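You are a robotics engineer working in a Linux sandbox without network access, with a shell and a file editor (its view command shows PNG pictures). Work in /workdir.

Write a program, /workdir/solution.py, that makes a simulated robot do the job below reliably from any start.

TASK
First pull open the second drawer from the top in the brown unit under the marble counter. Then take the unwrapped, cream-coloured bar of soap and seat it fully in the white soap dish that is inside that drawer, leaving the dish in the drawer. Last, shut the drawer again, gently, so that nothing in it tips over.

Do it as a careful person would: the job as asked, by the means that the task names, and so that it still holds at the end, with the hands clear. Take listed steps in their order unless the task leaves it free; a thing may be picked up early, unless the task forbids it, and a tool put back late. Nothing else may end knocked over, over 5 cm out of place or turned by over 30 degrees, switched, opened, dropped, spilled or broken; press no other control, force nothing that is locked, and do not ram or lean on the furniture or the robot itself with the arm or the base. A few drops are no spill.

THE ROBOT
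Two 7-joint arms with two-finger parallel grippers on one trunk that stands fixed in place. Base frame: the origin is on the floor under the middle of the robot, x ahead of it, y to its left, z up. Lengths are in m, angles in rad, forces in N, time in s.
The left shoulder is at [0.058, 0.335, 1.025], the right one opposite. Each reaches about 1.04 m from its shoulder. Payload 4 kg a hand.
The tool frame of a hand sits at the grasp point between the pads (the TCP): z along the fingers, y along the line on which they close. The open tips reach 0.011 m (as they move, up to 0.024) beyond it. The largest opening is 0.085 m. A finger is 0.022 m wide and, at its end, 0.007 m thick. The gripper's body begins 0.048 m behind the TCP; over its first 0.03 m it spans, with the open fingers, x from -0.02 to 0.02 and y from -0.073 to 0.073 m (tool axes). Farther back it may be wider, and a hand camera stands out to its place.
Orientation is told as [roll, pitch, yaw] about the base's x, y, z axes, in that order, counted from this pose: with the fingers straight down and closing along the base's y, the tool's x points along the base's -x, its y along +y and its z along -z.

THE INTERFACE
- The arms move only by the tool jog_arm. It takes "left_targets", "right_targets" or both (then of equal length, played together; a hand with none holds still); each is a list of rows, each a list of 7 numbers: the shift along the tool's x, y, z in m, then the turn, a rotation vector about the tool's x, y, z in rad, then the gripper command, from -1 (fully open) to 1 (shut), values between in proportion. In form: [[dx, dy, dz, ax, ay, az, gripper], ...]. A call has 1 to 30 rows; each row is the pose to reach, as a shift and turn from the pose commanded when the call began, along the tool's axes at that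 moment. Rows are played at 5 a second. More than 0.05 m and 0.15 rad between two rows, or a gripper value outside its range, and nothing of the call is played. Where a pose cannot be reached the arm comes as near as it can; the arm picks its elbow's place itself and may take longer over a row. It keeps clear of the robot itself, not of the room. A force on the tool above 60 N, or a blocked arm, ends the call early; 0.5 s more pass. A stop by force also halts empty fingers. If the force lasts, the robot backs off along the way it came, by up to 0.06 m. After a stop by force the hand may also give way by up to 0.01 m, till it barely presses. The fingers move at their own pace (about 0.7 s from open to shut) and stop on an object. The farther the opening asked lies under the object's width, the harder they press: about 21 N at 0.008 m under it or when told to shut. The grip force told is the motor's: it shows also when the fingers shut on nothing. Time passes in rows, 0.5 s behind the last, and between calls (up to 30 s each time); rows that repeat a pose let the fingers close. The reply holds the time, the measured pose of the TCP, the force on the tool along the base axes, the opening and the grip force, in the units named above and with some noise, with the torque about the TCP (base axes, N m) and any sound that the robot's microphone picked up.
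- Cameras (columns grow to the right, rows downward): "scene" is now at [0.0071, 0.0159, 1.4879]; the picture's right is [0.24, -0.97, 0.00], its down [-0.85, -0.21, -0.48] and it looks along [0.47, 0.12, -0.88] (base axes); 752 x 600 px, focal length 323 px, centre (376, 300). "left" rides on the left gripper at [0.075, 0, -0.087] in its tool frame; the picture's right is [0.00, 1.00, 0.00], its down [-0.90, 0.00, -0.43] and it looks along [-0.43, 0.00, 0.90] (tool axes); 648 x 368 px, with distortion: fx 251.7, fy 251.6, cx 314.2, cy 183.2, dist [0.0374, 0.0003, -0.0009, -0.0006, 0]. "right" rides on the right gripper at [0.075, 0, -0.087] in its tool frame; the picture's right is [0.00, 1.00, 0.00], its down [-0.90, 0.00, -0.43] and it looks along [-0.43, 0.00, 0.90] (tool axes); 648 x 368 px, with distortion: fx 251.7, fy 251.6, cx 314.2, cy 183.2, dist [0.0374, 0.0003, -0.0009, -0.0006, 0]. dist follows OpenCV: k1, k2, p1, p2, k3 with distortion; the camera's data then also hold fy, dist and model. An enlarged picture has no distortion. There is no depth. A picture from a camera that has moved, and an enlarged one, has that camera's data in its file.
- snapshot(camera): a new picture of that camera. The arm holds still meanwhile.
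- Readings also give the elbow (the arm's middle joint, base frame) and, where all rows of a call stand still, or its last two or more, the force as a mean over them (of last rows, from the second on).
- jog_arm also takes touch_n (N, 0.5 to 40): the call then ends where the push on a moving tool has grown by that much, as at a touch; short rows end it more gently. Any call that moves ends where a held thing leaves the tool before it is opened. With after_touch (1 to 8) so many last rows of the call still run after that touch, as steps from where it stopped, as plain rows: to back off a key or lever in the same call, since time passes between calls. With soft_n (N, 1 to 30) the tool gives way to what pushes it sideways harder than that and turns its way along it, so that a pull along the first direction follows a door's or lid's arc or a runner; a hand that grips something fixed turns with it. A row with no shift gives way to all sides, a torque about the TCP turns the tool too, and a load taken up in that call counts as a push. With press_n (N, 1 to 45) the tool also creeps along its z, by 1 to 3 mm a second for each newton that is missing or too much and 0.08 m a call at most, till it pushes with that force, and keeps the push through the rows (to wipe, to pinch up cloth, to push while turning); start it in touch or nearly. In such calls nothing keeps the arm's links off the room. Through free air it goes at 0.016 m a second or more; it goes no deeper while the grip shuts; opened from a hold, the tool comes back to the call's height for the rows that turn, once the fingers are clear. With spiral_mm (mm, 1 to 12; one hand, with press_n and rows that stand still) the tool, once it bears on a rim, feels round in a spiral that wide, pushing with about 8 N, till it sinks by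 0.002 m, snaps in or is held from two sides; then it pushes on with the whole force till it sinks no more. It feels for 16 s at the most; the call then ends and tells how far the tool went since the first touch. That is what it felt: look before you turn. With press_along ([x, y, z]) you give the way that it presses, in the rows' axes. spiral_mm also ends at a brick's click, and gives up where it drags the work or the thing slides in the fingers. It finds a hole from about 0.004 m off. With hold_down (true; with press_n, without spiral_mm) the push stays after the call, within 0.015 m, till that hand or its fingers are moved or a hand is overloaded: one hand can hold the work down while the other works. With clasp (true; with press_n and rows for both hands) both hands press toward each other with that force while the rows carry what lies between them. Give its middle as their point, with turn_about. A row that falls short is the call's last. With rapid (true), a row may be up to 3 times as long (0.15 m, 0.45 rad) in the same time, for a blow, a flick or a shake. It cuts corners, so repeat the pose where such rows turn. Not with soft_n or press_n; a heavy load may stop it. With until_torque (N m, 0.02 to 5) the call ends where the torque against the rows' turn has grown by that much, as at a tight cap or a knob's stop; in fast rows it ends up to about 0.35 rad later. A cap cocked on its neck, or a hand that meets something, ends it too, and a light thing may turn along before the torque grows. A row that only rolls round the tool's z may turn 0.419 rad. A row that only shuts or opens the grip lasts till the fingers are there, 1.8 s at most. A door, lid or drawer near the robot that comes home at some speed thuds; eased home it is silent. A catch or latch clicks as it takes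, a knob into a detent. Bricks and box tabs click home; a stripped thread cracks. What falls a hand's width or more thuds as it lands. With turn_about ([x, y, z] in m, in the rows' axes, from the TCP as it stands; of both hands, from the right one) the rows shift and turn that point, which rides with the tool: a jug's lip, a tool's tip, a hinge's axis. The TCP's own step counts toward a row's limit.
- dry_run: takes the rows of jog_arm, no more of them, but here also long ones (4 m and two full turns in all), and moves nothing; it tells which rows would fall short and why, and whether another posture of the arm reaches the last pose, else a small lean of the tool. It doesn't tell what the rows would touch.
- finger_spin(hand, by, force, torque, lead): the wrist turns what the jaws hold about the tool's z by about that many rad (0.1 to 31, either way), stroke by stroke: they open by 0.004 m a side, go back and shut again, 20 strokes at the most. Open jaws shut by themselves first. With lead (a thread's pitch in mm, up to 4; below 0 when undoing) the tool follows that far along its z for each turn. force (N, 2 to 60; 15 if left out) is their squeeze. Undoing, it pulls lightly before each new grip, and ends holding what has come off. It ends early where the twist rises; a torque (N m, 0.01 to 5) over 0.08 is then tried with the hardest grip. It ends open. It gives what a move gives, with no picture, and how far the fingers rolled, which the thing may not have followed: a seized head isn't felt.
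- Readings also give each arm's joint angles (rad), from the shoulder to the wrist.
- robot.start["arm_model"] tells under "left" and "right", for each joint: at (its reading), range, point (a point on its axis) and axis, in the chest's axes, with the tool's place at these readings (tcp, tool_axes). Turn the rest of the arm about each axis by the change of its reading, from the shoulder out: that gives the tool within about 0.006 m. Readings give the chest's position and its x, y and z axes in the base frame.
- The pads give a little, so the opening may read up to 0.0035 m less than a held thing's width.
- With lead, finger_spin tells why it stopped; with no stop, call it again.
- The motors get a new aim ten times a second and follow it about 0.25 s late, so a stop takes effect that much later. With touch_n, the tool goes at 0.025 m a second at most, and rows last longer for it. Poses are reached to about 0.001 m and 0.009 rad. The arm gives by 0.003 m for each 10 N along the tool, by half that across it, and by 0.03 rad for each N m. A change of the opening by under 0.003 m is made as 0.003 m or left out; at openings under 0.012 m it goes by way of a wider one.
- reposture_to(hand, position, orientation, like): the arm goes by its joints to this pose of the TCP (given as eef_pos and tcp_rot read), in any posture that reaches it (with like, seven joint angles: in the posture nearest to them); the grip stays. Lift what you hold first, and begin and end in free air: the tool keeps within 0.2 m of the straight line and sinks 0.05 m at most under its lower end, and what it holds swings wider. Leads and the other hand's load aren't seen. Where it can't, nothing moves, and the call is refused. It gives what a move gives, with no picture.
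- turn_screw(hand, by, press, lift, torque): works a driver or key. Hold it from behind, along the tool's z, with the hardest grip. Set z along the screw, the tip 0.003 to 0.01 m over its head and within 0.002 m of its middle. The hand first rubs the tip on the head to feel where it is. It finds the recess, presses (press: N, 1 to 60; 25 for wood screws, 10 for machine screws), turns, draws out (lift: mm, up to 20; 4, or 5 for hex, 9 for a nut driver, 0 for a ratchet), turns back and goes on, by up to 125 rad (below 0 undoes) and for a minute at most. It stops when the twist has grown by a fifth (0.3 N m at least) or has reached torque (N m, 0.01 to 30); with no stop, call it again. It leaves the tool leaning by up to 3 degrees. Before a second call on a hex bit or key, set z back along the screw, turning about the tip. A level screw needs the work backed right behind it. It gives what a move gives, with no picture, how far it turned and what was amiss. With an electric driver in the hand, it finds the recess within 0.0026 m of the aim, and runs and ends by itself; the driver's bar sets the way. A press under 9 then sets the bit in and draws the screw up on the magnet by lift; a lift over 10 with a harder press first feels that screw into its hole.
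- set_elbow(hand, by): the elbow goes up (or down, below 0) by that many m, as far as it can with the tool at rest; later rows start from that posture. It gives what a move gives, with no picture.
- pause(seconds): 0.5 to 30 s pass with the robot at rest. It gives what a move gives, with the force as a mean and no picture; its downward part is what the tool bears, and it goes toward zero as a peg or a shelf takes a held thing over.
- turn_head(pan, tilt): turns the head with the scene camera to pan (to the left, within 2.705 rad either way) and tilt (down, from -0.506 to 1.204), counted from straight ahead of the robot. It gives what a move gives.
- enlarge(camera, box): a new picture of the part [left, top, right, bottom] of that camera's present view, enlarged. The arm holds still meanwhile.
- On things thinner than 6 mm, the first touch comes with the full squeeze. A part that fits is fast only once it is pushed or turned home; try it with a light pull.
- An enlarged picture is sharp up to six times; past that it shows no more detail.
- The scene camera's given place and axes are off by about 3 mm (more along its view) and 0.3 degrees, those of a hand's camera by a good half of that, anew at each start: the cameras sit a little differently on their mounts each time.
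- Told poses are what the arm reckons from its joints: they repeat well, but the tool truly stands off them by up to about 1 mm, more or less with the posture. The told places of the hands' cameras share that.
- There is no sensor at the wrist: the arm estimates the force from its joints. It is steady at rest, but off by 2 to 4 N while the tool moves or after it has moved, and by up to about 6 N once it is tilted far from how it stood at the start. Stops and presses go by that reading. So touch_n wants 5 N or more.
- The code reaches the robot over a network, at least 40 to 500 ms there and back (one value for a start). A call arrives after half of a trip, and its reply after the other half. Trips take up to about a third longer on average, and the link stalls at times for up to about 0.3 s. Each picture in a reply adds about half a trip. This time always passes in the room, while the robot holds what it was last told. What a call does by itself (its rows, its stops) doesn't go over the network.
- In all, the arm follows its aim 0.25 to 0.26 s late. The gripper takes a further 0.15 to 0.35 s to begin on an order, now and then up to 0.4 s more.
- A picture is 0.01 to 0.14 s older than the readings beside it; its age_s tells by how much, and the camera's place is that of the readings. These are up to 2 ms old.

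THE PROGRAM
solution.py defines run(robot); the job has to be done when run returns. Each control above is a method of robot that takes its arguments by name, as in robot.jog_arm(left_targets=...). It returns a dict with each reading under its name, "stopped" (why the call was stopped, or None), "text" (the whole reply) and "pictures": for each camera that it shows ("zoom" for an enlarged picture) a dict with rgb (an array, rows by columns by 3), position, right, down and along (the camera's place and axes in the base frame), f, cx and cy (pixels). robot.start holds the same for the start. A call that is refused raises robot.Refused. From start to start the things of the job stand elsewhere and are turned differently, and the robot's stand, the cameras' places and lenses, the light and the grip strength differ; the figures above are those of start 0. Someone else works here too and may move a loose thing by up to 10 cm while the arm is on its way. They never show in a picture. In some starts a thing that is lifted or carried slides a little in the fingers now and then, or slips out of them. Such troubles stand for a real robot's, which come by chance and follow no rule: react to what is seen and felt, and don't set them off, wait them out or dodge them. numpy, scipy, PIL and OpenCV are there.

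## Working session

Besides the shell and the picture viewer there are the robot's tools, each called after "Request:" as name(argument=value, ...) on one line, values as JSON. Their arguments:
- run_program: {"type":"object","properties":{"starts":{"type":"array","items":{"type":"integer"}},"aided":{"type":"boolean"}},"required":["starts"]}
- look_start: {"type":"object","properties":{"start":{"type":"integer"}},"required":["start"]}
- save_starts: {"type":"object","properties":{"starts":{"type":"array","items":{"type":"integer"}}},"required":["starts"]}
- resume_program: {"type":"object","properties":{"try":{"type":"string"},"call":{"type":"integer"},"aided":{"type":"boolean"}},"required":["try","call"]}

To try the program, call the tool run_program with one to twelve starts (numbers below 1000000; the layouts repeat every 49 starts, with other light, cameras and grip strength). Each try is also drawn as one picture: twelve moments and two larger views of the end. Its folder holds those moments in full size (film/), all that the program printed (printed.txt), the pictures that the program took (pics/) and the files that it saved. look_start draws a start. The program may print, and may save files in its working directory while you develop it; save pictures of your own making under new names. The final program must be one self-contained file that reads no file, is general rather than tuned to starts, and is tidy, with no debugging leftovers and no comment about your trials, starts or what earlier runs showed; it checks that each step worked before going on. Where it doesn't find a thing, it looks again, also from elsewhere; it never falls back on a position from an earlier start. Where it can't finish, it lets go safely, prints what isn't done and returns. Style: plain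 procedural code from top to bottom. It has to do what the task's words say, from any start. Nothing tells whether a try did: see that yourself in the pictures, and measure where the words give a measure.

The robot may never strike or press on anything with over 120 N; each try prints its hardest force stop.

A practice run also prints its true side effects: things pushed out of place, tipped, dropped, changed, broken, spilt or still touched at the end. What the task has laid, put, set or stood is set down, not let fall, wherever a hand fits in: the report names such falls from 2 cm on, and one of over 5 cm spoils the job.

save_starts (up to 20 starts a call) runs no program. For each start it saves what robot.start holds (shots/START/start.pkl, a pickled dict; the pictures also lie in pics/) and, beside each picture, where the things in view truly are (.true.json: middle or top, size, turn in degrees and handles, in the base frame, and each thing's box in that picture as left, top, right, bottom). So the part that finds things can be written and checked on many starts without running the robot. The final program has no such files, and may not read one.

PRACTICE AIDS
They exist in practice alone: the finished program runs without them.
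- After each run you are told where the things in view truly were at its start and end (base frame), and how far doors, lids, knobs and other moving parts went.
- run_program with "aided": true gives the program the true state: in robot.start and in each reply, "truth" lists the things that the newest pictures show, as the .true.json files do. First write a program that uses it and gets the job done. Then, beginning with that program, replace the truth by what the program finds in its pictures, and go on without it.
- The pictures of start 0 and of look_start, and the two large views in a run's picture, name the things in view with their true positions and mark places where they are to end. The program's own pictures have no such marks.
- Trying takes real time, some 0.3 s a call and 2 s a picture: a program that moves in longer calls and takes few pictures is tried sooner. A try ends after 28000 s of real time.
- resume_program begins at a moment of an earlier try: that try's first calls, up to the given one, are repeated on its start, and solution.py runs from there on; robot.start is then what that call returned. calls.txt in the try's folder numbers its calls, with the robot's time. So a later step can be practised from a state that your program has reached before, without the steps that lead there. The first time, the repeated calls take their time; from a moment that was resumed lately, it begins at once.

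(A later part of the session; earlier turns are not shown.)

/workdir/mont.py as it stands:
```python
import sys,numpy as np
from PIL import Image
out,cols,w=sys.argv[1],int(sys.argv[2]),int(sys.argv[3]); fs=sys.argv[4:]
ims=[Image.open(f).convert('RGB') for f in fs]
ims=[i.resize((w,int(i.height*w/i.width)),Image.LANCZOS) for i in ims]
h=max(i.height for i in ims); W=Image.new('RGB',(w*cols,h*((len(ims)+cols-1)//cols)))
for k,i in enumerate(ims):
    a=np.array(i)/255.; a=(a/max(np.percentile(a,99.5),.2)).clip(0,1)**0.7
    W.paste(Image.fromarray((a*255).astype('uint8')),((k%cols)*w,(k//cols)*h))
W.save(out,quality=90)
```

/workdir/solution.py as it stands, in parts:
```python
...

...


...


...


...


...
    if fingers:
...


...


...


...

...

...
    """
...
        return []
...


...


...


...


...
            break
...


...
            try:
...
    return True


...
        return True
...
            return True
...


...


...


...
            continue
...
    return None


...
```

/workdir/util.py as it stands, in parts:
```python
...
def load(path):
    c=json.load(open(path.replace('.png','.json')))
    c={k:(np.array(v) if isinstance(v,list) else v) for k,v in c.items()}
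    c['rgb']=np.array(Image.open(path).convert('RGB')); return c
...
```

```bash
mkdir -p /workdir/src; cd /workdir/src; cat > a_head.py <<'E'
"""Open the second vanity drawer, seat the bar of soap in the dish inside it, and shut the drawer.

Places on the furniture are told in the unit's frame: its origin is on the floor under the middle of
the shut drawers' handles, and its axes point inward, to the left and up. Where that frame, the soap
and the dish are is found in the pictures. The state of a run is passed round as `job`.
"""
from itertools import product
from types import SimpleNamespace

import cv2
import numpy as np
from scipy.optimize import minimize
from scipy.spatial.transform import Rotation

UP = np.array([0.0, 0.0, 1.0])
FINGERS_DOWN = np.diag([-1.0, 1.0, -1.0])
HANDS = ("right", "left")
OTHER = {"right": "left", "left": "right"}

# Sizes of the furniture and of the things, in m.
COUNTER_Z = 0.748
BAR_HEIGHTS = (0.667, 0.552, 0.437, 0.325)
BAR_Z = BAR_HEIGHTS[1]
BAR_LENGTH, BAR_RADIUS = 0.2, 0.006
FRONT_SETBACK, HALF_WIDTH = 0.033, 0.31
DRAWER_FLOOR_Z, DRAWER_TOP_Z = 0.53, 0.608
SOAP_SIZE = np.array([0.087, 0.057, 0.03])
DISH_SIZE = np.array([0.125, 0.09, 0.024])
SEAT_Z = 0.54

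# What the arms keep off, as (low corner, high corner): the room in the unit's frame, the robot in its own.
ROOM_BOXES = [
    ((-0.008, -0.4, 0.72), (0.8, 1.1, COUNTER_Z)),    # counter
    ((FRONT_SETBACK, -0.4, 0.0), (0.8, 1.1, 0.72)),   # unit and apron
    ((-0.006, -0.1, 0.661), (0.04, 0.1, 0.673)),      # top handle
    ((0.48, -0.4, 0.0), (0.8, 1.1, 1.1)),             # bottles and tap
    ((0.64, -0.4, 0.0), (2.0, 2.0, 3.0)),             # back wall
    ((-3.0, -3.0, 0.0), (2.0, -HALF_WIDTH, 3.0)),     # side wall
    ((-3.0, -3.0, -1.0), (2.0, 3.0, 0.47)),           # all that is lower than the work
    ((-0.25, 0.7, 0.0), (0.8, 1.6, 0.8)),             # towel ring and tray
]
ROBOT_BOXES = [((-0.3, -0.47, 0.0), (0.15, 0.47, 0.92)), ((-0.12, -0.08, 0.0), (0.08, 0.08, 1.65))]

# The arm as balls: shares of the upper arm and of the forearm with radii, then the hand in tool axes.
UPPER_ARM_BALLS = np.array([(0.35, 0.055), (0.68, 0.055), (1.0, 0.068)])
FOREARM_BALLS = np.array([(0.33, 0.05), (0.66, 0.048), (1.0, 0.055)])
HAND_BALLS = np.array([
    (0, 0, -0.25, 0.045), (0, 0, -0.19, 0.042), (0, 0, -0.13, 0.04), (-0.042, 0, -0.103, 0.02),
    (0.055, 0.025, -0.152, 0.028), (0.055, -0.025, -0.152, 0.028), (0.08, 0, -0.097, 0.02),
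    (0, 0.048, -0.072, 0.016), (0, -0.048, -0.072, 0.016)])

OPEN_GAP, BAR_GAP, SHUT_GAP = 0.085, 0.032, 0.0
FULL_OPENING = 0.35
TRAVEL_MARGIN, WORK_MARGIN, JOINT_MARGIN = 0.025, 0.008, 0.2


class Trouble(Exception):
    """A step that did not work."""


# ---------------------------------------------------------------- geometry

def turn(vector):
    return Rotation.from_rotvec(vector).as_matrix()


def rotation_vector(matrix):
    return Rotation.from_matrix(matrix).as_rotvec()


def yawed(angle):
    return turn(UP * angle)


def half_turn_wrap(angle):
    """The least turn that has the same effect on a thing with two like ends."""
    return (angle + np.pi / 2) % np.pi - np.pi / 2


def to_unit(job, points):
    return (np.asarray(points) - job.origin) @ yawed(job.heading)


def from_unit(job, points):
    return np.asarray(points) @ yawed(job.heading).T + job.origin


def box_distance(points, boxes):
    """Signed distance from each point to the nearest box."""
    low, high = np.array(boxes).transpose(1, 0, 2)
    out = np.maximum(low - points[..., None, :], points[..., None, :] - high)
    return (np.linalg.norm(np.maximum(out, 0), axis=-1) + np.minimum(out.max(-1), 0)).min(-1)


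E
cat > b_motion.py <<'E'
# ---------------------------------------------------------------- arm model and planning

def arm_model(start, hand):
    told = start["arm_model"][hand]
    chest, chest_axes = np.array(start["chest position"]), np.array(start["chest axes"])
    axes = np.array(told["axis"]) @ chest_axes
    axes /= np.linalg.norm(axes, axis=1, keepdims=True)
    low, high = np.array(told["range"]).T
    return SimpleNamespace(
        at=np.array(told["at"]), low=low, high=high, axes=axes,
        cross=np.array([np.cross(np.eye(3), axis) for axis in axes]),
        points=np.array(told["point"]) @ chest_axes + chest,
        tcp=np.array(told["tcp"]) @ chest_axes + chest, rot=(np.array(told["tool_axes"]) @ chest_axes).T)


def forward(arm, postures):
    """Tool place, tool axes, joint places and joint axes for each posture."""
    rot, shift = np.tile(np.eye(3), (len(postures), 1, 1)), np.zeros((len(postures), 3))
    points, axes = [], []
    for point, axis, cross, angle in zip(arm.points, arm.axes, arm.cross, (postures - arm.at).T):
        points.append(rot @ point + shift)
        axes.append(rot @ axis)
        angle = angle[:, None, None]
        rot = rot @ (np.eye(3) + np.sin(angle) * cross + (1 - np.cos(angle)) * (cross @ cross))
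        shift = points[-1] - rot @ point
    return rot @ arm.tcp + shift, rot @ arm.rot, np.stack(points, 1), np.stack(axes, 1)


def inverse(arm, postures, pos, rot, rounds):
    """Bring the postures to the tool poses by the least joint motion; also tell which got there."""
    for _ in range(rounds):
        tcp, tool, points, axes = forward(arm, postures)
        error = np.hstack([pos - tcp, 0.3 * rotation_vector(rot @ tool.transpose(0, 2, 1))])
        effect = np.concatenate([np.cross(axes, tcp[:, None] - points), 0.3 * axes], 2)
        damped = effect.transpose(0, 2, 1) @ effect + 1e-4 * np.eye(6)
        step = (effect @ np.linalg.solve(damped, error[..., None]))[..., 0]
        step /= np.maximum(1, np.abs(step).max(1, keepdims=True) / 0.5)
        postures = np.clip(postures + step, arm.low + JOINT_MARGIN, arm.high - JOINT_MARGIN)
    return postures, np.linalg.norm(error, axis=1) < 0.001


def joints(job, hand):
    return np.array(job.reading[hand + "_joint angles"])


def arm_balls(job, hand, postures, fingers=True):
    """Centres and radii of balls that cover the arm in each posture."""
    tcp, rot, points, _ = forward(job.arms[hand], postures)
    shoulder, elbow, wrist = points[:, None, 1], points[:, None, 3], points[:, None, 5]
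    on_hand = HAND_BALLS
    if fingers:
        y = job.gap[hand] / 2
        on_hand = np.vstack([on_hand, [(0, side * (y + 0.003), 0.011, 0.013) for side in (1, -1)],
                             [(0, side * (y + 0.015), -0.035, 0.018) for side in (1, -1)]])
    centres = np.concatenate([shoulder + UPPER_ARM_BALLS[:, :1] * (elbow - shoulder),
                              elbow + FOREARM_BALLS[:, :1] * (wrist - elbow),
                              tcp[:, None] + on_hand[:, :3] @ rot.transpose(0, 2, 1)], 1)
    return centres, np.concatenate([UPPER_ARM_BALLS[:, 1], FOREARM_BALLS[:, 1], on_hand[:, 3]])


def ball_distance(centres, radii, others, other_radii):
    apart = np.linalg.norm(centres[:, :, None] - others, axis=-1)
    return (apart - radii[:, None] - other_radii).min((1, 2))


def clearance(job, hand, postures, opening, fingers):
    """Least distance of the arm from the room, the drawer, the robot's body and its own upper arm."""
    centres, radii = arm_balls(job, hand, postures, fingers)
    drawer = [((FRONT_SETBACK - opening, -HALF_WIDTH, 0.47), (0.1, HALF_WIDTH, DRAWER_TOP_Z)),
              ((-opening - BAR_RADIUS, -0.1, BAR_Z - BAR_RADIUS), (0.1, 0.1, BAR_Z + BAR_RADIUS))]
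    apart = np.minimum(box_distance(to_unit(job, centres), ROOM_BOXES + drawer), box_distance(centres, ROBOT_BOXES))
    own = np.linalg.norm(centres[:, 7:] - centres[:, :1], axis=-1) - radii[7:] - radii[0]
    return np.minimum((apart - radii).min(1), own.min(1))


def travel_clearance(job, hand, postures):
    """Clearance in free air: the fingers, the other arm and what lies on the counter count as well."""
    centres, radii = arm_balls(job, hand, postures)
    others, other_radii = arm_balls(job, OTHER[hand], joints(job, OTHER[hand])[None])
    loose = [((0.0, -HALF_WIDTH, COUNTER_Z), (0.8, 1.1, COUNTER_Z + SOAP_SIZE[2]))]
    return np.min([clearance(job, hand, postures, job.opening, True),
                   ball_distance(centres, radii, others[0], other_radii + 0.02),
                   (box_distance(to_unit(job, centres), loose) - radii).min(1)], axis=0)


def joint_length(steps):
    return np.linalg.norm(steps * [2, 2, 1.5, 1.5, 1, 1, 0.5], axis=-1)


def find_way(job, hand, goal):
    """Postures that lead to the goal by straight, free joint moves, or None."""
    arm, start = job.arms[hand], joints(job, hand)
    margin = min(TRAVEL_MARGIN, travel_clearance(job, hand, np.array([start, goal])).min() - 0.003)

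    def free(a, b):
        a, b = np.broadcast_arrays(np.atleast_2d(a), np.atleast_2d(b))
        good = np.ones(len(a), bool)
        for shares in np.linspace(0, 1, 81)[1:].reshape(8, 10).T:
            if good.any():
                path = a[good, None] + shares[:, None] * (b - a)[good, None]
                good[good] = (travel_clearance(job, hand, path.reshape(-1, 7)) > margin).reshape(-1, 8).all(1)
        return good

    if free(start, goal)[0]:
        return [goal]
    for spread in (0.2, 0.4, 0.7, 1.0, 1.4):
        via = start + job.rng.uniform(0, 1, (400, 1)) * (goal - start) + job.rng.normal(0, spread, (400, 7))
        via = np.clip(via, arm.low + JOINT_MARGIN, arm.high - JOINT_MARGIN)
        first, last = free(start, via), free(via, goal)
        if (first & last).any():
            via = via[first & last]
            return [via[np.argmin(joint_length(via - start) + joint_length(goal - via))], goal]
        if first.any() and last.any():
            a, b = np.array(list(product(via[first], via[last]))).transpose(1, 0, 2)
            shortest = np.argsort(joint_length(a - start) + joint_length(b - a) + joint_length(goal - b))[:300]
            for k in shortest[free(a[shortest], b[shortest])]:
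                return [a[k], b[k], goal]
    return None


def plan(job, hand, options):
    """Ways to do a piece of work with one hand, the best first.

    Each option has a cost and a chain of (place, axes, drawer's opening) that the tool runs along in
    straight lines. It begins and ends in free air. A plan adds the posture to begin in, and the postures
    that the arm then passes through.
    """
    arm, now, seeds = job.arms[hand], joints(job, hand), 30
    pos, rot, opening = (np.array([[link[k] for link in o.chain] for o in options]) for k in range(3))
    stretch = np.linalg.norm(pos - 0.309 * rot[..., 2] - arm.points[1], axis=-1).max(1)
    which = np.repeat(np.flatnonzero(stretch < 0.73), seeds)
    if not len(which):
        return []
    guess = job.rng.uniform([-1.6, 0, -1.8, 0.4, -3, -2, -3], [1.6, 1.9, 1.8, 2.3, 3, 2, 3], (len(which), 7))
    guess[::seeds] = now
    postures, good = inverse(arm, guess, pos[which, 0], rot[which, 0], 30)
    good &= clearance(job, hand, postures, opening[0, 0], True) > TRAVEL_MARGIN - 0.005
    which, trail, least = which[good], postures[good, None], np.full(good.sum(), 0.05)
    for k in range(pos.shape[1] - 1):
        shift, swing = pos[:, k + 1] - pos[:, k], rotation_vector(rot[:, k + 1] @ rot[:, k].transpose(0, 2, 1))
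        steps = int(max(np.linalg.norm(shift, axis=1).max() / 0.025, np.linalg.norm(swing, axis=1).max() / 0.12)) + 1
        for share in np.arange(1, steps + 1) / steps:
            if not len(which):
                return []
            postures, good = inverse(arm, trail[:, -1], pos[which, k] + share * shift[which],
                                     turn(share * swing[which]) @ rot[which, k], 3)
            slid = opening[0, k] + share * (opening[0, k + 1] - opening[0, k])
            least = np.minimum(least, clearance(job, hand, postures, slid, False))
            good &= (least > WORK_MARGIN) & (np.abs(postures - trail[:, -1]).max(1) < 0.35)
            which, least, trail = which[good], least[good], np.concatenate([trail, postures[:, None]], 1)[good]
    if not len(which):
        return []
    slack = np.minimum(trail - arm.low, arm.high - trail).min((1, 2))
    cost = (np.array([o.cost for o in options])[which] + 0.15 * joint_length(trail[:, 0] - now)
            - 30 * least - 5 * np.minimum(slack, 0.5))
    good = (slack > JOINT_MARGIN + 0.01) & (clearance(job, hand, trail[:, -1], opening[0, -1], True) > 0.015)
    return [SimpleNamespace(**{**vars(options[which[k]]), "cost": cost[k], "hand": hand, "trail": trail[k]})
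            for k in np.argsort(cost) if good[k]][:12]


def plan_either_hand(job, options):
    return sorted((p for hand in HANDS for p in plan(job, hand, options)), key=lambda p: p.cost)


# ---------------------------------------------------------------- moving

def tool_pose(job, hand):
    rot = Rotation.from_euler("xyz", job.reading[hand + "_tcp_rot"]).as_matrix() @ FINGERS_DOWN
    return np.array(job.reading[hand + "_eef_pos"]), rot


def finger_gap(job, hand):
    return job.reading[hand + "_finger_gap"]


def grip_command(job, hand):
    return float(np.clip(1 - 2 * job.gap[hand] / OPEN_GAP, -1, 1))


def jog(job, hand, shift, swing, step, **settings):
    """Shift and turn the tool in its own axes, in one call. Tell whether it got all the way."""
    count = int(np.clip(np.ceil(max(np.linalg.norm(shift) / step, np.linalg.norm(swing) / 0.12)), 1, 30))
    rows = [[*(np.r_[shift, swing] * k / count).tolist(), grip_command(job, hand)] for k in range(1, count + 1)]
    job.reading = job.robot.jog_arm(**{hand + "_targets": rows}, **settings)
    return not job.reading["stopped"] and not any("out of reach" in key for key in job.reading)


def glide(job, hand, pos, rot, step=0.03, **settings):
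    """Move the tool in a straight line to a pose. Tell whether it got there."""
    now, tool = tool_pose(job, hand)
    return jog(job, hand, (pos - now) @ tool, rotation_vector(tool.T @ rot), step, **settings)


def set_fingers(job, hand, gap):
    job.gap[hand] = gap
    job.reading = job.robot.jog_arm(**{hand + "_targets": [[0, 0, 0, 0, 0, 0, grip_command(job, hand)]] * 4})


def hops(arm, start, goal):
    """Split a joint move into hops over each of which the tool stays near a straight line."""
    for count in range(1, 9):
        path = np.linspace(start, goal, 8 * count + 1)
        tcp = forward(arm, path)[0]
        legs = [tcp[k:k + 9] for k in range(0, 8 * count, 8)]
        if all(np.linalg.norm(leg - np.linspace(leg[0], leg[-1], 9), axis=1).max() < 0.1
               and leg[:, 2].min() > leg[[0, -1], 2].min() - 0.025 for leg in legs):
            break
    return path[8::8]


def travel(job, hand, goal):
    """Take the arm through free air into a posture. Tell whether it got there."""
    arm, way = job.arms[hand], find_way(job, hand, goal)
    if way is None:
        return False
    for stop in way:
        for posture in hops(arm, joints(job, hand), stop):
            (pos,), (rot,), _, _ = forward(arm, posture[None])
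            angles = Rotation.from_matrix(rot @ FINGERS_DOWN).as_euler("xyz")
            try:
                job.reading = job.robot.reposture_to(hand=hand, position=pos.tolist(), orientation=angles.tolist(),
                                                     like=posture.tolist())
            except job.robot.Refused:
                return False
            if job.reading["stopped"] or joint_length(joints(job, hand) - posture) > 0.5:
                return False
    return True


def make_way(job, hand, centres, radii):
    """Move an arm out of these balls, if it is in them, by as little as will do."""
    arm, now = job.arms[hand], joints(job, hand)
    if ball_distance(*arm_balls(job, hand, now[None]), centres, radii)[0] > 0:
        return True
    for spread in (0.15, 0.3, 0.45, 0.6, 0.9):
        postures = np.clip(now + job.rng.normal(0, spread, (1500, 7)) * [1, 1, 1, 1, 0.5, 0.5, 0],
                           arm.low + 2 * JOINT_MARGIN, arm.high - 2 * JOINT_MARGIN)
        postures = postures[travel_clearance(job, hand, postures) > 1.6 * TRAVEL_MARGIN]
        postures = postures[np.argsort(joint_length(postures - now))]
        postures = [p for p in postures if ball_distance(*arm_balls(job, hand, p[None]), centres, radii)[0] > 0.015]
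        if any(travel(job, hand, posture) for posture in postures[:3]):
            return True
    return False


def clear_view(job, points):
    """Move both arms out of the scene camera's lines of sight to these points."""
    lines = np.linspace(job.eye, np.array(points), 16)[2:].reshape(-1, 3)
    for hand in HANDS:
        make_way(job, hand, lines, np.full(len(lines), 0.02))


def can_follow(job, hand, chain):
    """Ask the robot whether it can run along a chain from its present posture."""
    now, tool = tool_pose(job, hand)
    rows = [[*((pos - now) @ tool).tolist(), *rotation_vector(tool.T @ rot).tolist(), grip_command(job, hand)]
            for pos, rot, _ in chain]
    return not any("fall short" in key for key in job.robot.dry_run(**{hand + "_targets": rows}))


def begin(job, plans, gap):
    """Take up the first plan that the robot can carry out: the other arm makes way, this one gets ready."""
    for chosen in plans[:8]:
        hand = chosen.hand
        centres, radii = arm_balls(job, hand, np.vstack([chosen.trail[::3], chosen.trail[-1]]))
        if not make_way(job, OTHER[hand], centres.reshape(-1, 3), np.tile(radii, len(centres)) + 0.06):
            continue
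        if job.gap[hand] != gap:
            set_fingers(job, hand, gap)
        if travel(job, hand, chosen.trail[0]) and can_follow(job, hand, chosen.chain):
            return chosen
    return None


E
cat > d_task.py <<'E'
# ---------------------------------------------------------------- the drawer

def bar_grip(job, opening, pitch, lean, camera_side):
    """Poses in free air, just off the bar and round it, for a hand that points down by pitch and aside by lean."""
    inward, left, _ = yawed(job.heading).T
    z, x = inward * np.cos(pitch) - UP * np.sin(pitch), camera_side * left
    rot = np.column_stack([x, np.cross(z, x), z]) @ turn([0, lean, 0])
    held = from_unit(job, [-opening, 0, BAR_Z]) - 0.006 * z
    off = held - 0.03 * z
    free = off + (0.08 * UP if pitch > 0.9 else -0.07 * z)
    return [(pos, rot, opening) for pos in (free, off, held)]


def plan_stroke(job, goal):
    """Plans for sliding the drawer as far toward the goal as one grip on its handle allows."""
    grips = list(product(np.radians([35, 55, 65]), np.radians([0, -25, 25]), (1, -1)))
    for end in np.linspace(goal, job.opening, int(abs(goal - job.opening) / 0.025) + 2)[:-1]:
        options = [SimpleNamespace(chain=bar_grip(job, job.opening, *grip) + bar_grip(job, end, *grip)[::-1],
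                                   grip=grip, end=end, cost=abs(grip[1]) + abs(grip[0] - 0.6))
                   for grip in grips if grip[0] < 0.9 or min(end, job.opening) > 0.06]
        plans = plan_either_hand(job, options)
        if plans:
            return plans
    return []


def slide_held_drawer(job, hand, end):
    """Slide the gripped drawer to an opening: slowly, and slower still near its catch."""
    inward = yawed(job.heading)[:, 0]
    shut_at = tool_pose(job, hand)[0] @ inward + job.opening
    aim = job.opening
    stops = np.arange(0.03, FULL_OPENING + 0.2, 0.1)
    stops = sorted(stops[(stops > min(aim, end) + 0.005) & (stops < max(aim, end) - 0.005)], reverse=bool(end < aim))
    for stop in [*stops, end]:
        step = 0.002 if max(aim, stop) < 0.04 else 0.007
        went = jog(job, hand, (aim - stop) * inward @ tool_pose(job, hand)[1], np.zeros(3), step)
        if finger_gap(job, hand) < BAR_RADIUS:
            return False
        aim, job.opening = stop, shut_at - tool_pose(job, hand)[0] @ inward
        if not went:
            return False
    return True


def press_home(job, hand):
    """Ease the gripped drawer against its stop. Tell whether the stop was felt."""
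    inward = yawed(job.heading)[:, 0]
    before = tool_pose(job, hand)[0]
    jog(job, hand, 0.015 * inward @ tool_pose(job, hand)[1], np.zeros(3), 0.001, touch_n=14)
    job.opening -= (tool_pose(job, hand)[0] - before) @ inward
    return bool(job.reading["stopped"]) and abs(job.opening) < 0.006


def stroke(job, plans):
    """Grip the handle, slide the drawer as planned and let go. Tell whether all of that worked."""
    chosen = begin(job, plans, BAR_GAP)
    if chosen is None:
        return False
    hand = chosen.hand
    if not see_handle(job, hand):
        return False
    _, off, held = bar_grip(job, job.opening, *chosen.grip)
    worked = glide(job, hand, *off[:2], step=0.015) and glide(job, hand, *held[:2], step=0.005, touch_n=10)
    if worked:
        set_fingers(job, hand, SHUT_GAP)
        worked = BAR_RADIUS < finger_gap(job, hand) < 3 * BAR_RADIUS and slide_held_drawer(job, hand, chosen.end)
        if worked and chosen.end == 0:
            worked = press_home(job, hand)
        set_fingers(job, hand, BAR_GAP)
    free, off, held = bar_grip(job, job.opening, *chosen.grip)
    glide(job, hand, tool_pose(job, hand)[0] + off[0] - held[0], off[1], step=0.01)
    glide(job, hand, *free[:2], step=0.02)
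    return worked


def widest_opening(job):
    """How far the drawer can come out and still keep off the robot's column."""
    inward, left, _ = to_unit(job, np.zeros(3))
    beside = max(abs(left) - HALF_WIDTH, 0)
    return min(FULL_OPENING, -inward - np.sqrt(max(0.16 ** 2 - beside ** 2, 0)))


def open_drawer(job):
    goal = widest_opening(job)
    for _ in range(6):
        if job.opening > goal - 0.035:
            return
        plans = plan_stroke(job, goal)
        if not plans:
            break
        stroke(job, plans)
    if job.opening < 0.22:
        raise Trouble("the drawer could not be pulled open")


def shut_drawer(job):
    for _ in range(7):
        plans = plan_stroke(job, 0.0)
        if stroke(job, plans) and plans[0].end == 0:
            return
    raise Trouble("the drawer could not be pushed home")


# ---------------------------------------------------------------- the soap

def soap_grip(centre, yaw, tilt):
    """Tool pose with the pads on the long sides of a level bar of soap; tilt leans the hand along the bar."""
    rot = yawed(yaw) @ turn([0, tilt, 0]) @ FINGERS_DOWN
    return centre - 0.014 * rot[:, 2], rot


def carry_chain(job, soap, yaw, tilt, target, swing):
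    """The tool's way down to the soap, low over the counter to the target while it turns, and up again."""
    pick, pick_rot = soap_grip(soap, yaw, tilt)
    put, put_rot = soap_grip(target, yaw + swing, tilt)
    height = max(pick[2], put[2], COUNTER_Z + 0.03) + 0.03
    lifted, over = np.r_[pick[:2], height], np.r_[put[:2], height]
    inward, left, _ = to_unit(job, lifted)
    bend = from_unit(job, [min(inward, 0.07), np.clip(left, -0.22, 0.22), height])
    if target[2] > COUNTER_Z or inward < 0:
        bend = (lifted + over) / 2
    links = [(pick - 0.09 * pick_rot[:, 2], pick_rot), (pick, pick_rot), (lifted, pick_rot),
             (bend, yawed(swing / 2) @ pick_rot), (over, put_rot), (put, put_rot), (put + 0.12 * UP, put_rot)]
    return [(pos, rot, job.opening) for pos, rot in links]


def plan_carry(job, soap, target, tilts):
    """Plans for bringing the soap from one (centre, yaw) to another in a single grip."""
    least = half_turn_wrap(target[1] - soap[1])
    options = [SimpleNamespace(chain=carry_chain(job, soap[0], yaw, tilt, target[0], swing), yaw=yaw, tilt=tilt,
                               swing=swing, target=target, cost=3 * abs(tilt) + 0.2 * abs(swing))
               for yaw, tilt, swing in product((soap[1], soap[1] + np.pi), np.radians(tilts),
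                                               (least, least - np.copysign(np.pi, least)))]
    return plan_either_hand(job, options)


def plan_soap(job, soap, seat):
    """Plans for bringing the soap into the dish or, failing that, to a spot on the counter from where it can be."""
    upright, leaning = (0, -10, 10, -20, 20), (0, -20, 20, -35, 35, -50, 50)
    plans = plan_carry(job, soap, seat, upright)
    if plans:
        return plans
    spots = [(from_unit(job, [0.07, left, COUNTER_Z + SOAP_SIZE[2] / 2]), job.heading + yaw)
             for left, yaw in product((0.1, 0.2, 0.0, 0.3, -0.1), np.radians([0, 90, 45, -45]))]
    for onward in (upright[:1], upright):
        for spot in spots:
            plans = plan_carry(job, spot, seat, onward) and plan_carry(job, soap, spot, leaning)
            if plans:
                return plans
    return []


def holding_soap(job, hand):
    return abs(finger_gap(job, hand) - SOAP_SIZE[1]) < 0.007


def carry(job, chosen, soap):
    """Pick the soap up and set it down as planned. Tell whether it was set down."""
    hand, (target, target_yaw) = chosen.hand, chosen.target
    in_dish = target[2] < COUNTER_Z
    yaw = chosen.yaw + half_turn_wrap(soap[1] - chosen.yaw)
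    swing = chosen.swing + half_turn_wrap(target_yaw - yaw - chosen.swing)
    ready, pick, lifted, bend, over, put, away = [link[:2] for link in
                                                  carry_chain(job, soap[0], yaw, chosen.tilt, target, swing)]
    if not (glide(job, hand, pick[0] - 0.04 * pick[1][:, 2], pick[1]) and glide(job, hand, *pick, 0.008, touch_n=10)):
        glide(job, hand, *ready)
        return False
    set_fingers(job, hand, SHUT_GAP)
    if not holding_soap(job, hand):
        set_fingers(job, hand, OPEN_GAP)
        glide(job, hand, *ready)
        return False
    hover = (put[0] + (0.08 if in_dish else 0.03) * UP, put[1])
    for pose, step in ((lifted, 0.01), (bend, 0.025), (over, 0.025), (hover, 0.025)):
        glide(job, hand, *pose, step)
        if not holding_soap(job, hand):
            return False
    centre, axes, seat = see_load(job, hand, chosen.tilt, in_dish)
    if seat is not None:
        target, target_yaw = seat
    facing = yaw + swing + half_turn_wrap(target_yaw - yaw - swing)
    rot = yawed(facing) @ axes.T
    pos = target - rot @ centre
    glide(job, hand, pos + 0.025 * UP, rot, 0.015)
    glide(job, hand, pos - 0.006 * UP, rot, 0.003, touch_n=6)
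    set_fingers(job, hand, finger_gap(job, hand) + 0.01)
    glide(job, hand, tool_pose(job, hand)[0] + 0.04 * UP, rot, 0.01)
    job.gap[hand] = OPEN_GAP
    glide(job, hand, *away)
    return True


def seat_soap(job):
    for _ in range(8):
        soap, seat = survey(job)
        chosen = begin(job, plan_soap(job, soap, seat), OPEN_GAP)
        if chosen is None:
            continue
        soap = see_soap(job, chosen.hand, soap)
        if carry(job, chosen, soap) and chosen.target is seat and see_seated(job, chosen.hand, seat):
            return
    raise Trouble("the soap could not be seated in the dish")


# ---------------------------------------------------------------- the job

def run(robot):
    start = robot.start
    job = SimpleNamespace(robot=robot, reading=start, rng=np.random.default_rng(0), opening=0.0,
                          eye=start["pictures"]["scene"]["position"],
                          arms={hand: arm_model(start, hand) for hand in HANDS},
                          gap={hand: OPEN_GAP for hand in HANDS})
    try:
        find_unit(job)
        open_drawer(job)
        seat_soap(job)
        shut_drawer(job)
    except Trouble as trouble:
        print("Not done:", trouble)
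E
cat > c_truth.py <<'E'
def _thing(tr,name,key='centre'):
    t=[t for t in tr if name in t['name'] and key in t]; return t[0] if t else None
def _zoom(job,pt,w):
    p=job.robot.snapshot(camera='scene')['pictures']['scene'] if not hasattr(job,'scene') else job.scene
    d=pt-p['position']; u=p['cx']+p['f']*d@p['right']/(d@p['along']); v=p['cy']+p['f']*d@p['down']/(d@p['along'])
    w=w*p['f']/(d@p['along'])
    return job.robot.enlarge(camera='scene',box=[max(0,int(u-w)),max(0,int(v-w*.8)),min(752,int(u+w)),min(600,int(v+w*.8))])
def find_unit(job):
    t=_thing(job.robot.start['truth'],'second'); job.origin=np.r_[t['handles'][0][:2],0]; job.heading=np.arctan2(-t['axis'][1],-t['axis'][0])
    job.scene=job.robot.start['pictures']['scene']; job.known={}
    TAG[0]='unit'; _zoom(job,from_unit(job,[0,0,0.5]),0.3)
def see_handle(job,hand):
    TAG[0]='handle'; job.robot.snapshot(camera=hand); return True
def _remember(job,r):
    for n in('bar of soap','soap dish'):
        t=_thing(r['truth'],n)
        if t: job.known[n]=(np.array(t['centre']),np.radians(t['yaw']),t.get('tilt'))
def survey(job):
    clear_view(job,from_unit(job,[[u,v,0.55] for u in (0.13-job.opening,0.22-job.opening) for v in(-0.2,0,0.15)]+[[0.12,v,0.76] for v in(-0.1,0.1,0.3)]))
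    TAG[0]='drawer'; _remember(job,_zoom(job,from_unit(job,[0.18-job.opening,0,0.55]),0.33))
    TAG[0]='counter'; _remember(job,_zoom(job,from_unit(job,[0.15,0.15,0.75]),0.45))
    d=job.known['soap dish']
    return job.known['bar of soap'][:2],(np.r_[d[0][:2],SEAT_Z+0.015],d[1])
def see_soap(job,hand,soap):
    TAG[0]='soap'; _remember(job,job.robot.snapshot(camera=hand)); return job.known['bar of soap'][:2]
def see_load(job,hand,tilt,in_dish):
    TAG[0]='load'; _remember(job,job.robot.snapshot(camera=hand))
    pos,rot=soap_grip(np.zeros(3),0,tilt); p,R=tool_pose(job,hand); d=job.known['soap dish']
    return (job.known['bar of soap'][0]-p)@R,rot.T,((np.r_[d[0][:2],SEAT_Z+0.015],d[1]) if in_dish else None)
def see_seated(job,hand,seat):
    TAG[0]='seated'; _remember(job,job.robot.snapshot(camera=hand)); return True


E
cat > z_dev.py <<'E'


import pickle as _pk, time as _tm, sys as _sys, traceback as _tb
TAG=['']
class _Spy:
    def __init__(s,robot): s._r=robot; s.start=robot.start; s.Refused=robot.Refused; s.log=[]; s.last=robot.start; s.t=_tm.process_time()
    def __getattr__(s,name):
        def call(**kw):
            st=[f.name for f in _tb.extract_stack()[:-1]]; st=st[st.index('run')+2:] if 'run' in st else st
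            f=_sys._getframe(1); job=None
            while f and job is None: job=f.f_locals.get('job'); f=f.f_back
            e=dict(name=name,kw=kw,stack='>'.join(st),cpu=_tm.process_time()-s.t,tag=TAG[0],origin=getattr(job,'origin',None),heading=getattr(job,'heading',None),opening=getattr(job,'opening',None))
            s.log.append(e)
            try: r=getattr(s._r,name)(**kw)
            except s.Refused as ex: e['refused']=str(ex); raise
            finally: s.t=_tm.process_time()
            e['r']={k:v for k,v in r.items() if k!='text'}
            if 'clock' in r: s.last=r
            e['state']={k:v for k,v in s.last.items() if k not in('text','pictures','truth','arm_model')}
            return r
        return call
NOTES=[]
_run=run
def run(robot):
    spy=_Spy(robot); NOTES.append(spy)
    try: _run(spy)
    finally: _pk.dump(dict(start=robot.start,log=spy.log),open('log.pkl','wb'))
E
cd ..; cat > showlog.py <<'E'
import pickle,sys,numpy as np
np.set_printoptions(precision=2,suppress=True,linewidth=200)
D=pickle.load(open(sys.argv[1]+'/log.pkl','rb')); mode=sys.argv[2] if len(sys.argv)>2 else ''
for i,e in enumerate(D['log']):
    r=e.get('r',{}); kw=e['kw']
    h=kw.get('hand') or ('left' if 'left_targets' in kw else 'right')
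    ex={k[:30]:str(v)[:110] for k,v in r.items() if k not in D['start'] and 'allow a turn' not in k and k not in('taken','truth') and 'mean' not in k and 'would reach' not in k and 'enlarg' not in k}
    if 'note' in e: print('   note',e['note']); continue
    odd=e.get('refused') or r.get('stopped') or (ex if e['name']!='enlarge' else '')
    if mode=='odd' and not odd: continue
    if mode not in('','odd') and mode not in e['stack']: continue
    s=f"{i+1} {e['name'][:5]} {'>'.join(e['stack'].split('>')[-3:])} cpu{e['cpu']:.0f}"
    if 'clock' in r: s+=f" t{r['clock']:.0f} {h[0]} {np.round(r[h+'_eef_pos'],3).tolist()} F{r[h+'_contact_force']} g{r[h+'_finger_gap']} o{e['opening']:.3f}"
    if e['name'].startswith('repos') and r: s+=f" q{np.array(r[h+'_joint angles'])}"
    print(s,e.get('refused',''),str(r.get('stopped') or '')[:90],ex if ex and e['name']!='enlarge' else '')
E
cat src/a_head.py src/b_motion.py src/c_truth.py src/d_task.py src/z_dev.py > solution.py; python -c "import solution"
```

```text
(no output)
```

Request:
run_program(starts=[0], aided=true)

```text
start 0: the program ran to its end; ended at 120 s after 52 calls; force stops 0; side effects: none; picture: runs/008_start0/film.png
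truly, at the start (base frame, m): second vanity drawer middle [0.87, 0.258, 0.538], slid to 0.0 (shut 0.0, open 0.575); bar of soap middle [0.643, 0.184, 0.763], turned -96.0 degrees; top vanity drawer middle [0.87, 0.258, 0.653], slid to 0.0 (shut 0.0, open 0.575)
truly, at the end (base frame, m): second vanity drawer middle [0.87, 0.258, 0.538], slid to 0.0 (shut 0.0, open 0.575); bar of soap middle [0.769, 0.233, 0.555], turned -112.0 degrees; lid middle [0.655, 0.283, 0.578], turned -45.0 degrees; soap dish middle [0.769, 0.233, 0.542], turned -112.0 degrees; body butter jar middle [0.655, 0.283, 0.555], turned -45.0 degrees; top vanity drawer middle [0.87, 0.258, 0.653], slid to 0.0 (shut 0.0, open 0.575); medicine box middle [0.966, 0.099, 0.561], turned -40.0 degrees; lid middle [0.853, 0.326, 0.578], turned -45.0 degrees; medicine box middle [0.998, 0.131, 0.561], turned -48.0 degrees; third vanity drawer middle [0.87, 0.258, 0.423], slid to 0.0 (shut 0.0, open 0.575); clay mask jar middle [0.853, 0.326, 0.555], turned -45.0 degrees
truly, parts that move: second vanity drawer slides from 0 (shut) to 575 (open) mm: 0 at the start, 0 to 347.1 on the way, 0 at the end; top vanity drawer slides from 0 (shut) to 575 (open) mm: 0 at the start, 0 to 0 on the way, 0 at the end; third vanity drawer slides from 0 (shut) to 575 (open) mm: 0 at the start, 0 to 0 on the way, 0 at the end; bottom vanity drawer slides from 0 (shut) to 575 (open) mm: 0 at the start, 0 to 0 on the way, 0 at the end
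```

```bash
cd /workdir; python showlog.py runs/008_start0 | cut -c1-230; python mont.py pics/a.jpg 2 752 $(ls runs/008_start0/pics/*_{left,right}.png | sort | tail -n +3)
```

```text
1 enlar find_unit>_zoom cpu0   
2 jog_a stroke>begin>set_fingers cpu0 t3 r [0.517, -0.167, 0.965] F[0.1, -0.2, 0.1] g0.0317 o0.000   
3 repos stroke>begin>travel cpu0 t11 r [0.453, 0.014, 0.84] F[0.2, -0.9, -0.5] g0.0317 o0.000 q[ 0.06  1.01 -0.3   1.5  -0.76  1.14  0.19]   
4 repos stroke>begin>travel cpu0 t18 r [0.6, -0.012, 0.613] F[-0.2, 1.0, -1.7] g0.0317 o0.000 q[ 0.16  1.43  0.04  1.53 -1.88  0.99 -2.07]   
5 dry_r stroke>begin>can_follow cpu0   {'every row is in reach': ''}
6 snaps open_drawer>stroke>see_handle cpu0   
7 jog_a stroke>glide>jog cpu0 t21 r [0.64, 0.028, 0.572] F[0.2, -0.3, -0.3] g0.0317 o0.000   
8 jog_a stroke>glide>jog cpu0 t23 r [0.658, 0.046, 0.556] F[-0.7, -1.5, 0.4] g0.0317 o0.000   
9 jog_a open_drawer>stroke>set_fingers cpu0 t26 r [0.658, 0.046, 0.556] F[-0.6, -0.9, 1.2] g0.0115 o0.000   
10 jog_a stroke>slide_held_drawer>jog cpu0 t30 r [0.638, 0.026, 0.556] F[6.0, 5.2, -1.1] g0.0115 o0.000   
11 jog_a stroke>slide_held_drawer>jog cpu0 t33 r [0.568, -0.045, 0.556] F[4.6, 3.5, -1.9] g0.0115 o0.028   
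12 jog_a stroke>slide_held_drawer>jog cpu0 t37 r [0.498, -0.115, 0.556] F[5.3, 4.2, -1.1] g0.0115 o0.128   
13 jog_a stroke>slide_held_drawer>jog cpu0 t41 r [0.427, -0.186, 0.556] F[3.3, 5.2, -1.6] g0.0115 o0.227   
14 jog_a stroke>slide_held_drawer>jog cpu0 t43 r [0.413, -0.2, 0.556] F[5.5, 5.2, 0.1] g0.0115 o0.327   
15 jog_a open_drawer>stroke>set_fingers cpu0 t45 r [0.413, -0.2, 0.556] F[0.6, 0.9, -0.1] g0.0324 o0.347   
16 jog_a stroke>glide>jog cpu0 t47 r [0.394, -0.22, 0.573] F[0.0, 0.4, -1.8] g0.0324 o0.347   
17 jog_a stroke>glide>jog cpu0 t48 r [0.355, -0.259, 0.613] F[0.2, 0.6, -1.7] g0.0324 o0.347   
18 enlar seat_soap>survey>_zoom cpu0   
19 enlar seat_soap>survey>_zoom cpu0   
20 repos seat_soap>begin>travel cpu1 t56 l [0.644, 0.184, 0.867] F[-0.1, 0.2, -1.9] g0.0851 o0.347 q[-0.16  1.06 -1.02  1.12  0.86  1.37  0.94]   
21 dry_r seat_soap>begin>can_follow cpu0   {'every row is in reach': ''}
22 snaps seat_soap>see_soap cpu0   
23 jog_a carry>glide>jog cpu0 t59 l [0.642, 0.184, 0.816] F[-0.6, -1.0, 0.1] g0.0851 o0.347   
24 jog_a carry>glide>jog cpu0 t61 l [0.643, 0.184, 0.777] F[0.3, -0.8, 0.7] g0.0851 o0.347   
25 jog_a seat_soap>carry>set_fingers cpu0 t64 l [0.643, 0.184, 0.778] F[-0.5, 0.2, 1.3] g0.0544 o0.347   
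26 jog_a carry>glide>jog cpu0 t66 l [0.643, 0.184, 0.808] F[-1.3, -1.8, -1.9] g0.0544 o0.347   
27 jog_a carry>glide>jog cpu0 t67 l [0.634, 0.175, 0.807] F[-0.3, -0.4, -2.9] g0.0544 o0.347   
28 jog_a carry>glide>jog cpu0 t70 l [0.523, -0.013, 0.809] F[1.2, 0.0, -2.0] g0.0544 o0.347   
29 jog_a carry>glide>jog cpu0 t72 l [0.523, -0.014, 0.649] F[-1.3, 0.0, -1.4] g0.0544 o0.347   
30 snaps seat_soap>carry>see_load cpu0   
31 jog_a carry>glide>jog cpu0 t74 l [0.523, -0.012, 0.596] F[-1.3, -1.0, -0.7] g0.0544 o0.347   
32 jog_a carry>glide>jog cpu0 t78 l [0.522, -0.013, 0.57] F[0.1, 0.2, -1.0] g0.0544 o0.347  stopped in row 11 (left hand): the force on the tool changed by as much as was asked; the  {'stopped in row 11 (left hand)': "the force on
33 jog_a seat_soap>carry>set_fingers cpu0 t79 l [0.522, -0.013, 0.57] F[0.3, 0.1, -0.9] g0.0648 o0.347   
34 jog_a carry>glide>jog cpu0 t81 l [0.523, -0.012, 0.61] F[0.6, -1.3, -3.7] g0.0648 o0.347   
35 jog_a carry>glide>jog cpu0 t83 l [0.524, -0.012, 0.689] F[0.2, 0.1, -1.1] g0.0851 o0.347   
36 snaps seat_soap>see_seated cpu0   
37 repos <genexpr>>travel cpu0 t85 l [0.585, 0.017, 0.78] F[-0.8, -1.5, -2.2] g0.0851 o0.347 q[ 0.16  1.1  -0.88  1.31  1.    1.07  0.67]   
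38 repos stroke>begin>travel cpu0 t87 r [0.354, -0.258, 0.613] F[0.3, -0.2, -2.2] g0.0324 o0.347 q[-0.2   1.6   0.51  2.1  -1.65  1.58 -1.34]   
39 dry_r stroke>begin>can_follow cpu0   {'every row is in reach': ''}
40 snaps shut_drawer>stroke>see_handle cpu0   
41 jog_a stroke>glide>jog cpu0 t90 r [0.396, -0.217, 0.573] F[-0.8, -1.2, -0.5] g0.0324 o0.347   
42 jog_a stroke>glide>jog cpu0 t92 r [0.412, -0.2, 0.555] F[-1.0, -1.7, -1.2] g0.0324 o0.347   
43 jog_a shut_drawer>stroke>set_fingers cpu0 t94 r [0.412, -0.2, 0.556] F[-0.3, 0.4, 1.8] g0.0115 o0.347   
44 jog_a stroke>slide_held_drawer>jog cpu0 t96 r [0.422, -0.19, 0.556] F[-5.9, -7.1, 4.9] g0.0115 o0.347   
45 jog_a stroke>slide_held_drawer>jog cpu0 t100 r [0.492, -0.12, 0.556] F[-4.8, -5.3, 3.4] g0.0115 o0.334   
46 jog_a stroke>slide_held_drawer>jog cpu0 t104 r [0.563, -0.049, 0.556] F[-5.9, -4.9, 3.3] g0.0115 o0.235   
47 jog_a stroke>slide_held_drawer>jog cpu0 t108 r [0.634, 0.022, 0.556] F[-4.7, -3.9, 1.2] g0.0115 o0.134   
48 jog_a stroke>slide_held_drawer>jog cpu0 t111 r [0.657, 0.045, 0.556] F[-1.0, -1.6, -3.6] g0.0115 o0.034   
49 jog_a stroke>press_home>jog cpu0 t114 r [0.658, 0.046, 0.556] F[-2.5, -3.0, -1.6] g0.0115 o0.002  stopped in row 9 (right hand): the force on the tool changed by as much as was asked; the  {'heard': 'click', 'stopped in row 9 (
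50 jog_a shut_drawer>stroke>set_fingers cpu0 t116 r [0.658, 0.045, 0.557] F[-1.3, -0.4, -1.4] g0.0324 o-0.000   
51 jog_a stroke>glide>jog cpu0 t118 r [0.641, 0.028, 0.574] F[0.5, -0.4, -1.2] g0.0324 o-0.000   
52 jog_a stroke>glide>jog cpu0 t120 r [0.6, -0.013, 0.613] F[0.1, 1.2, -2.0] g0.0324 o-0.000   
```

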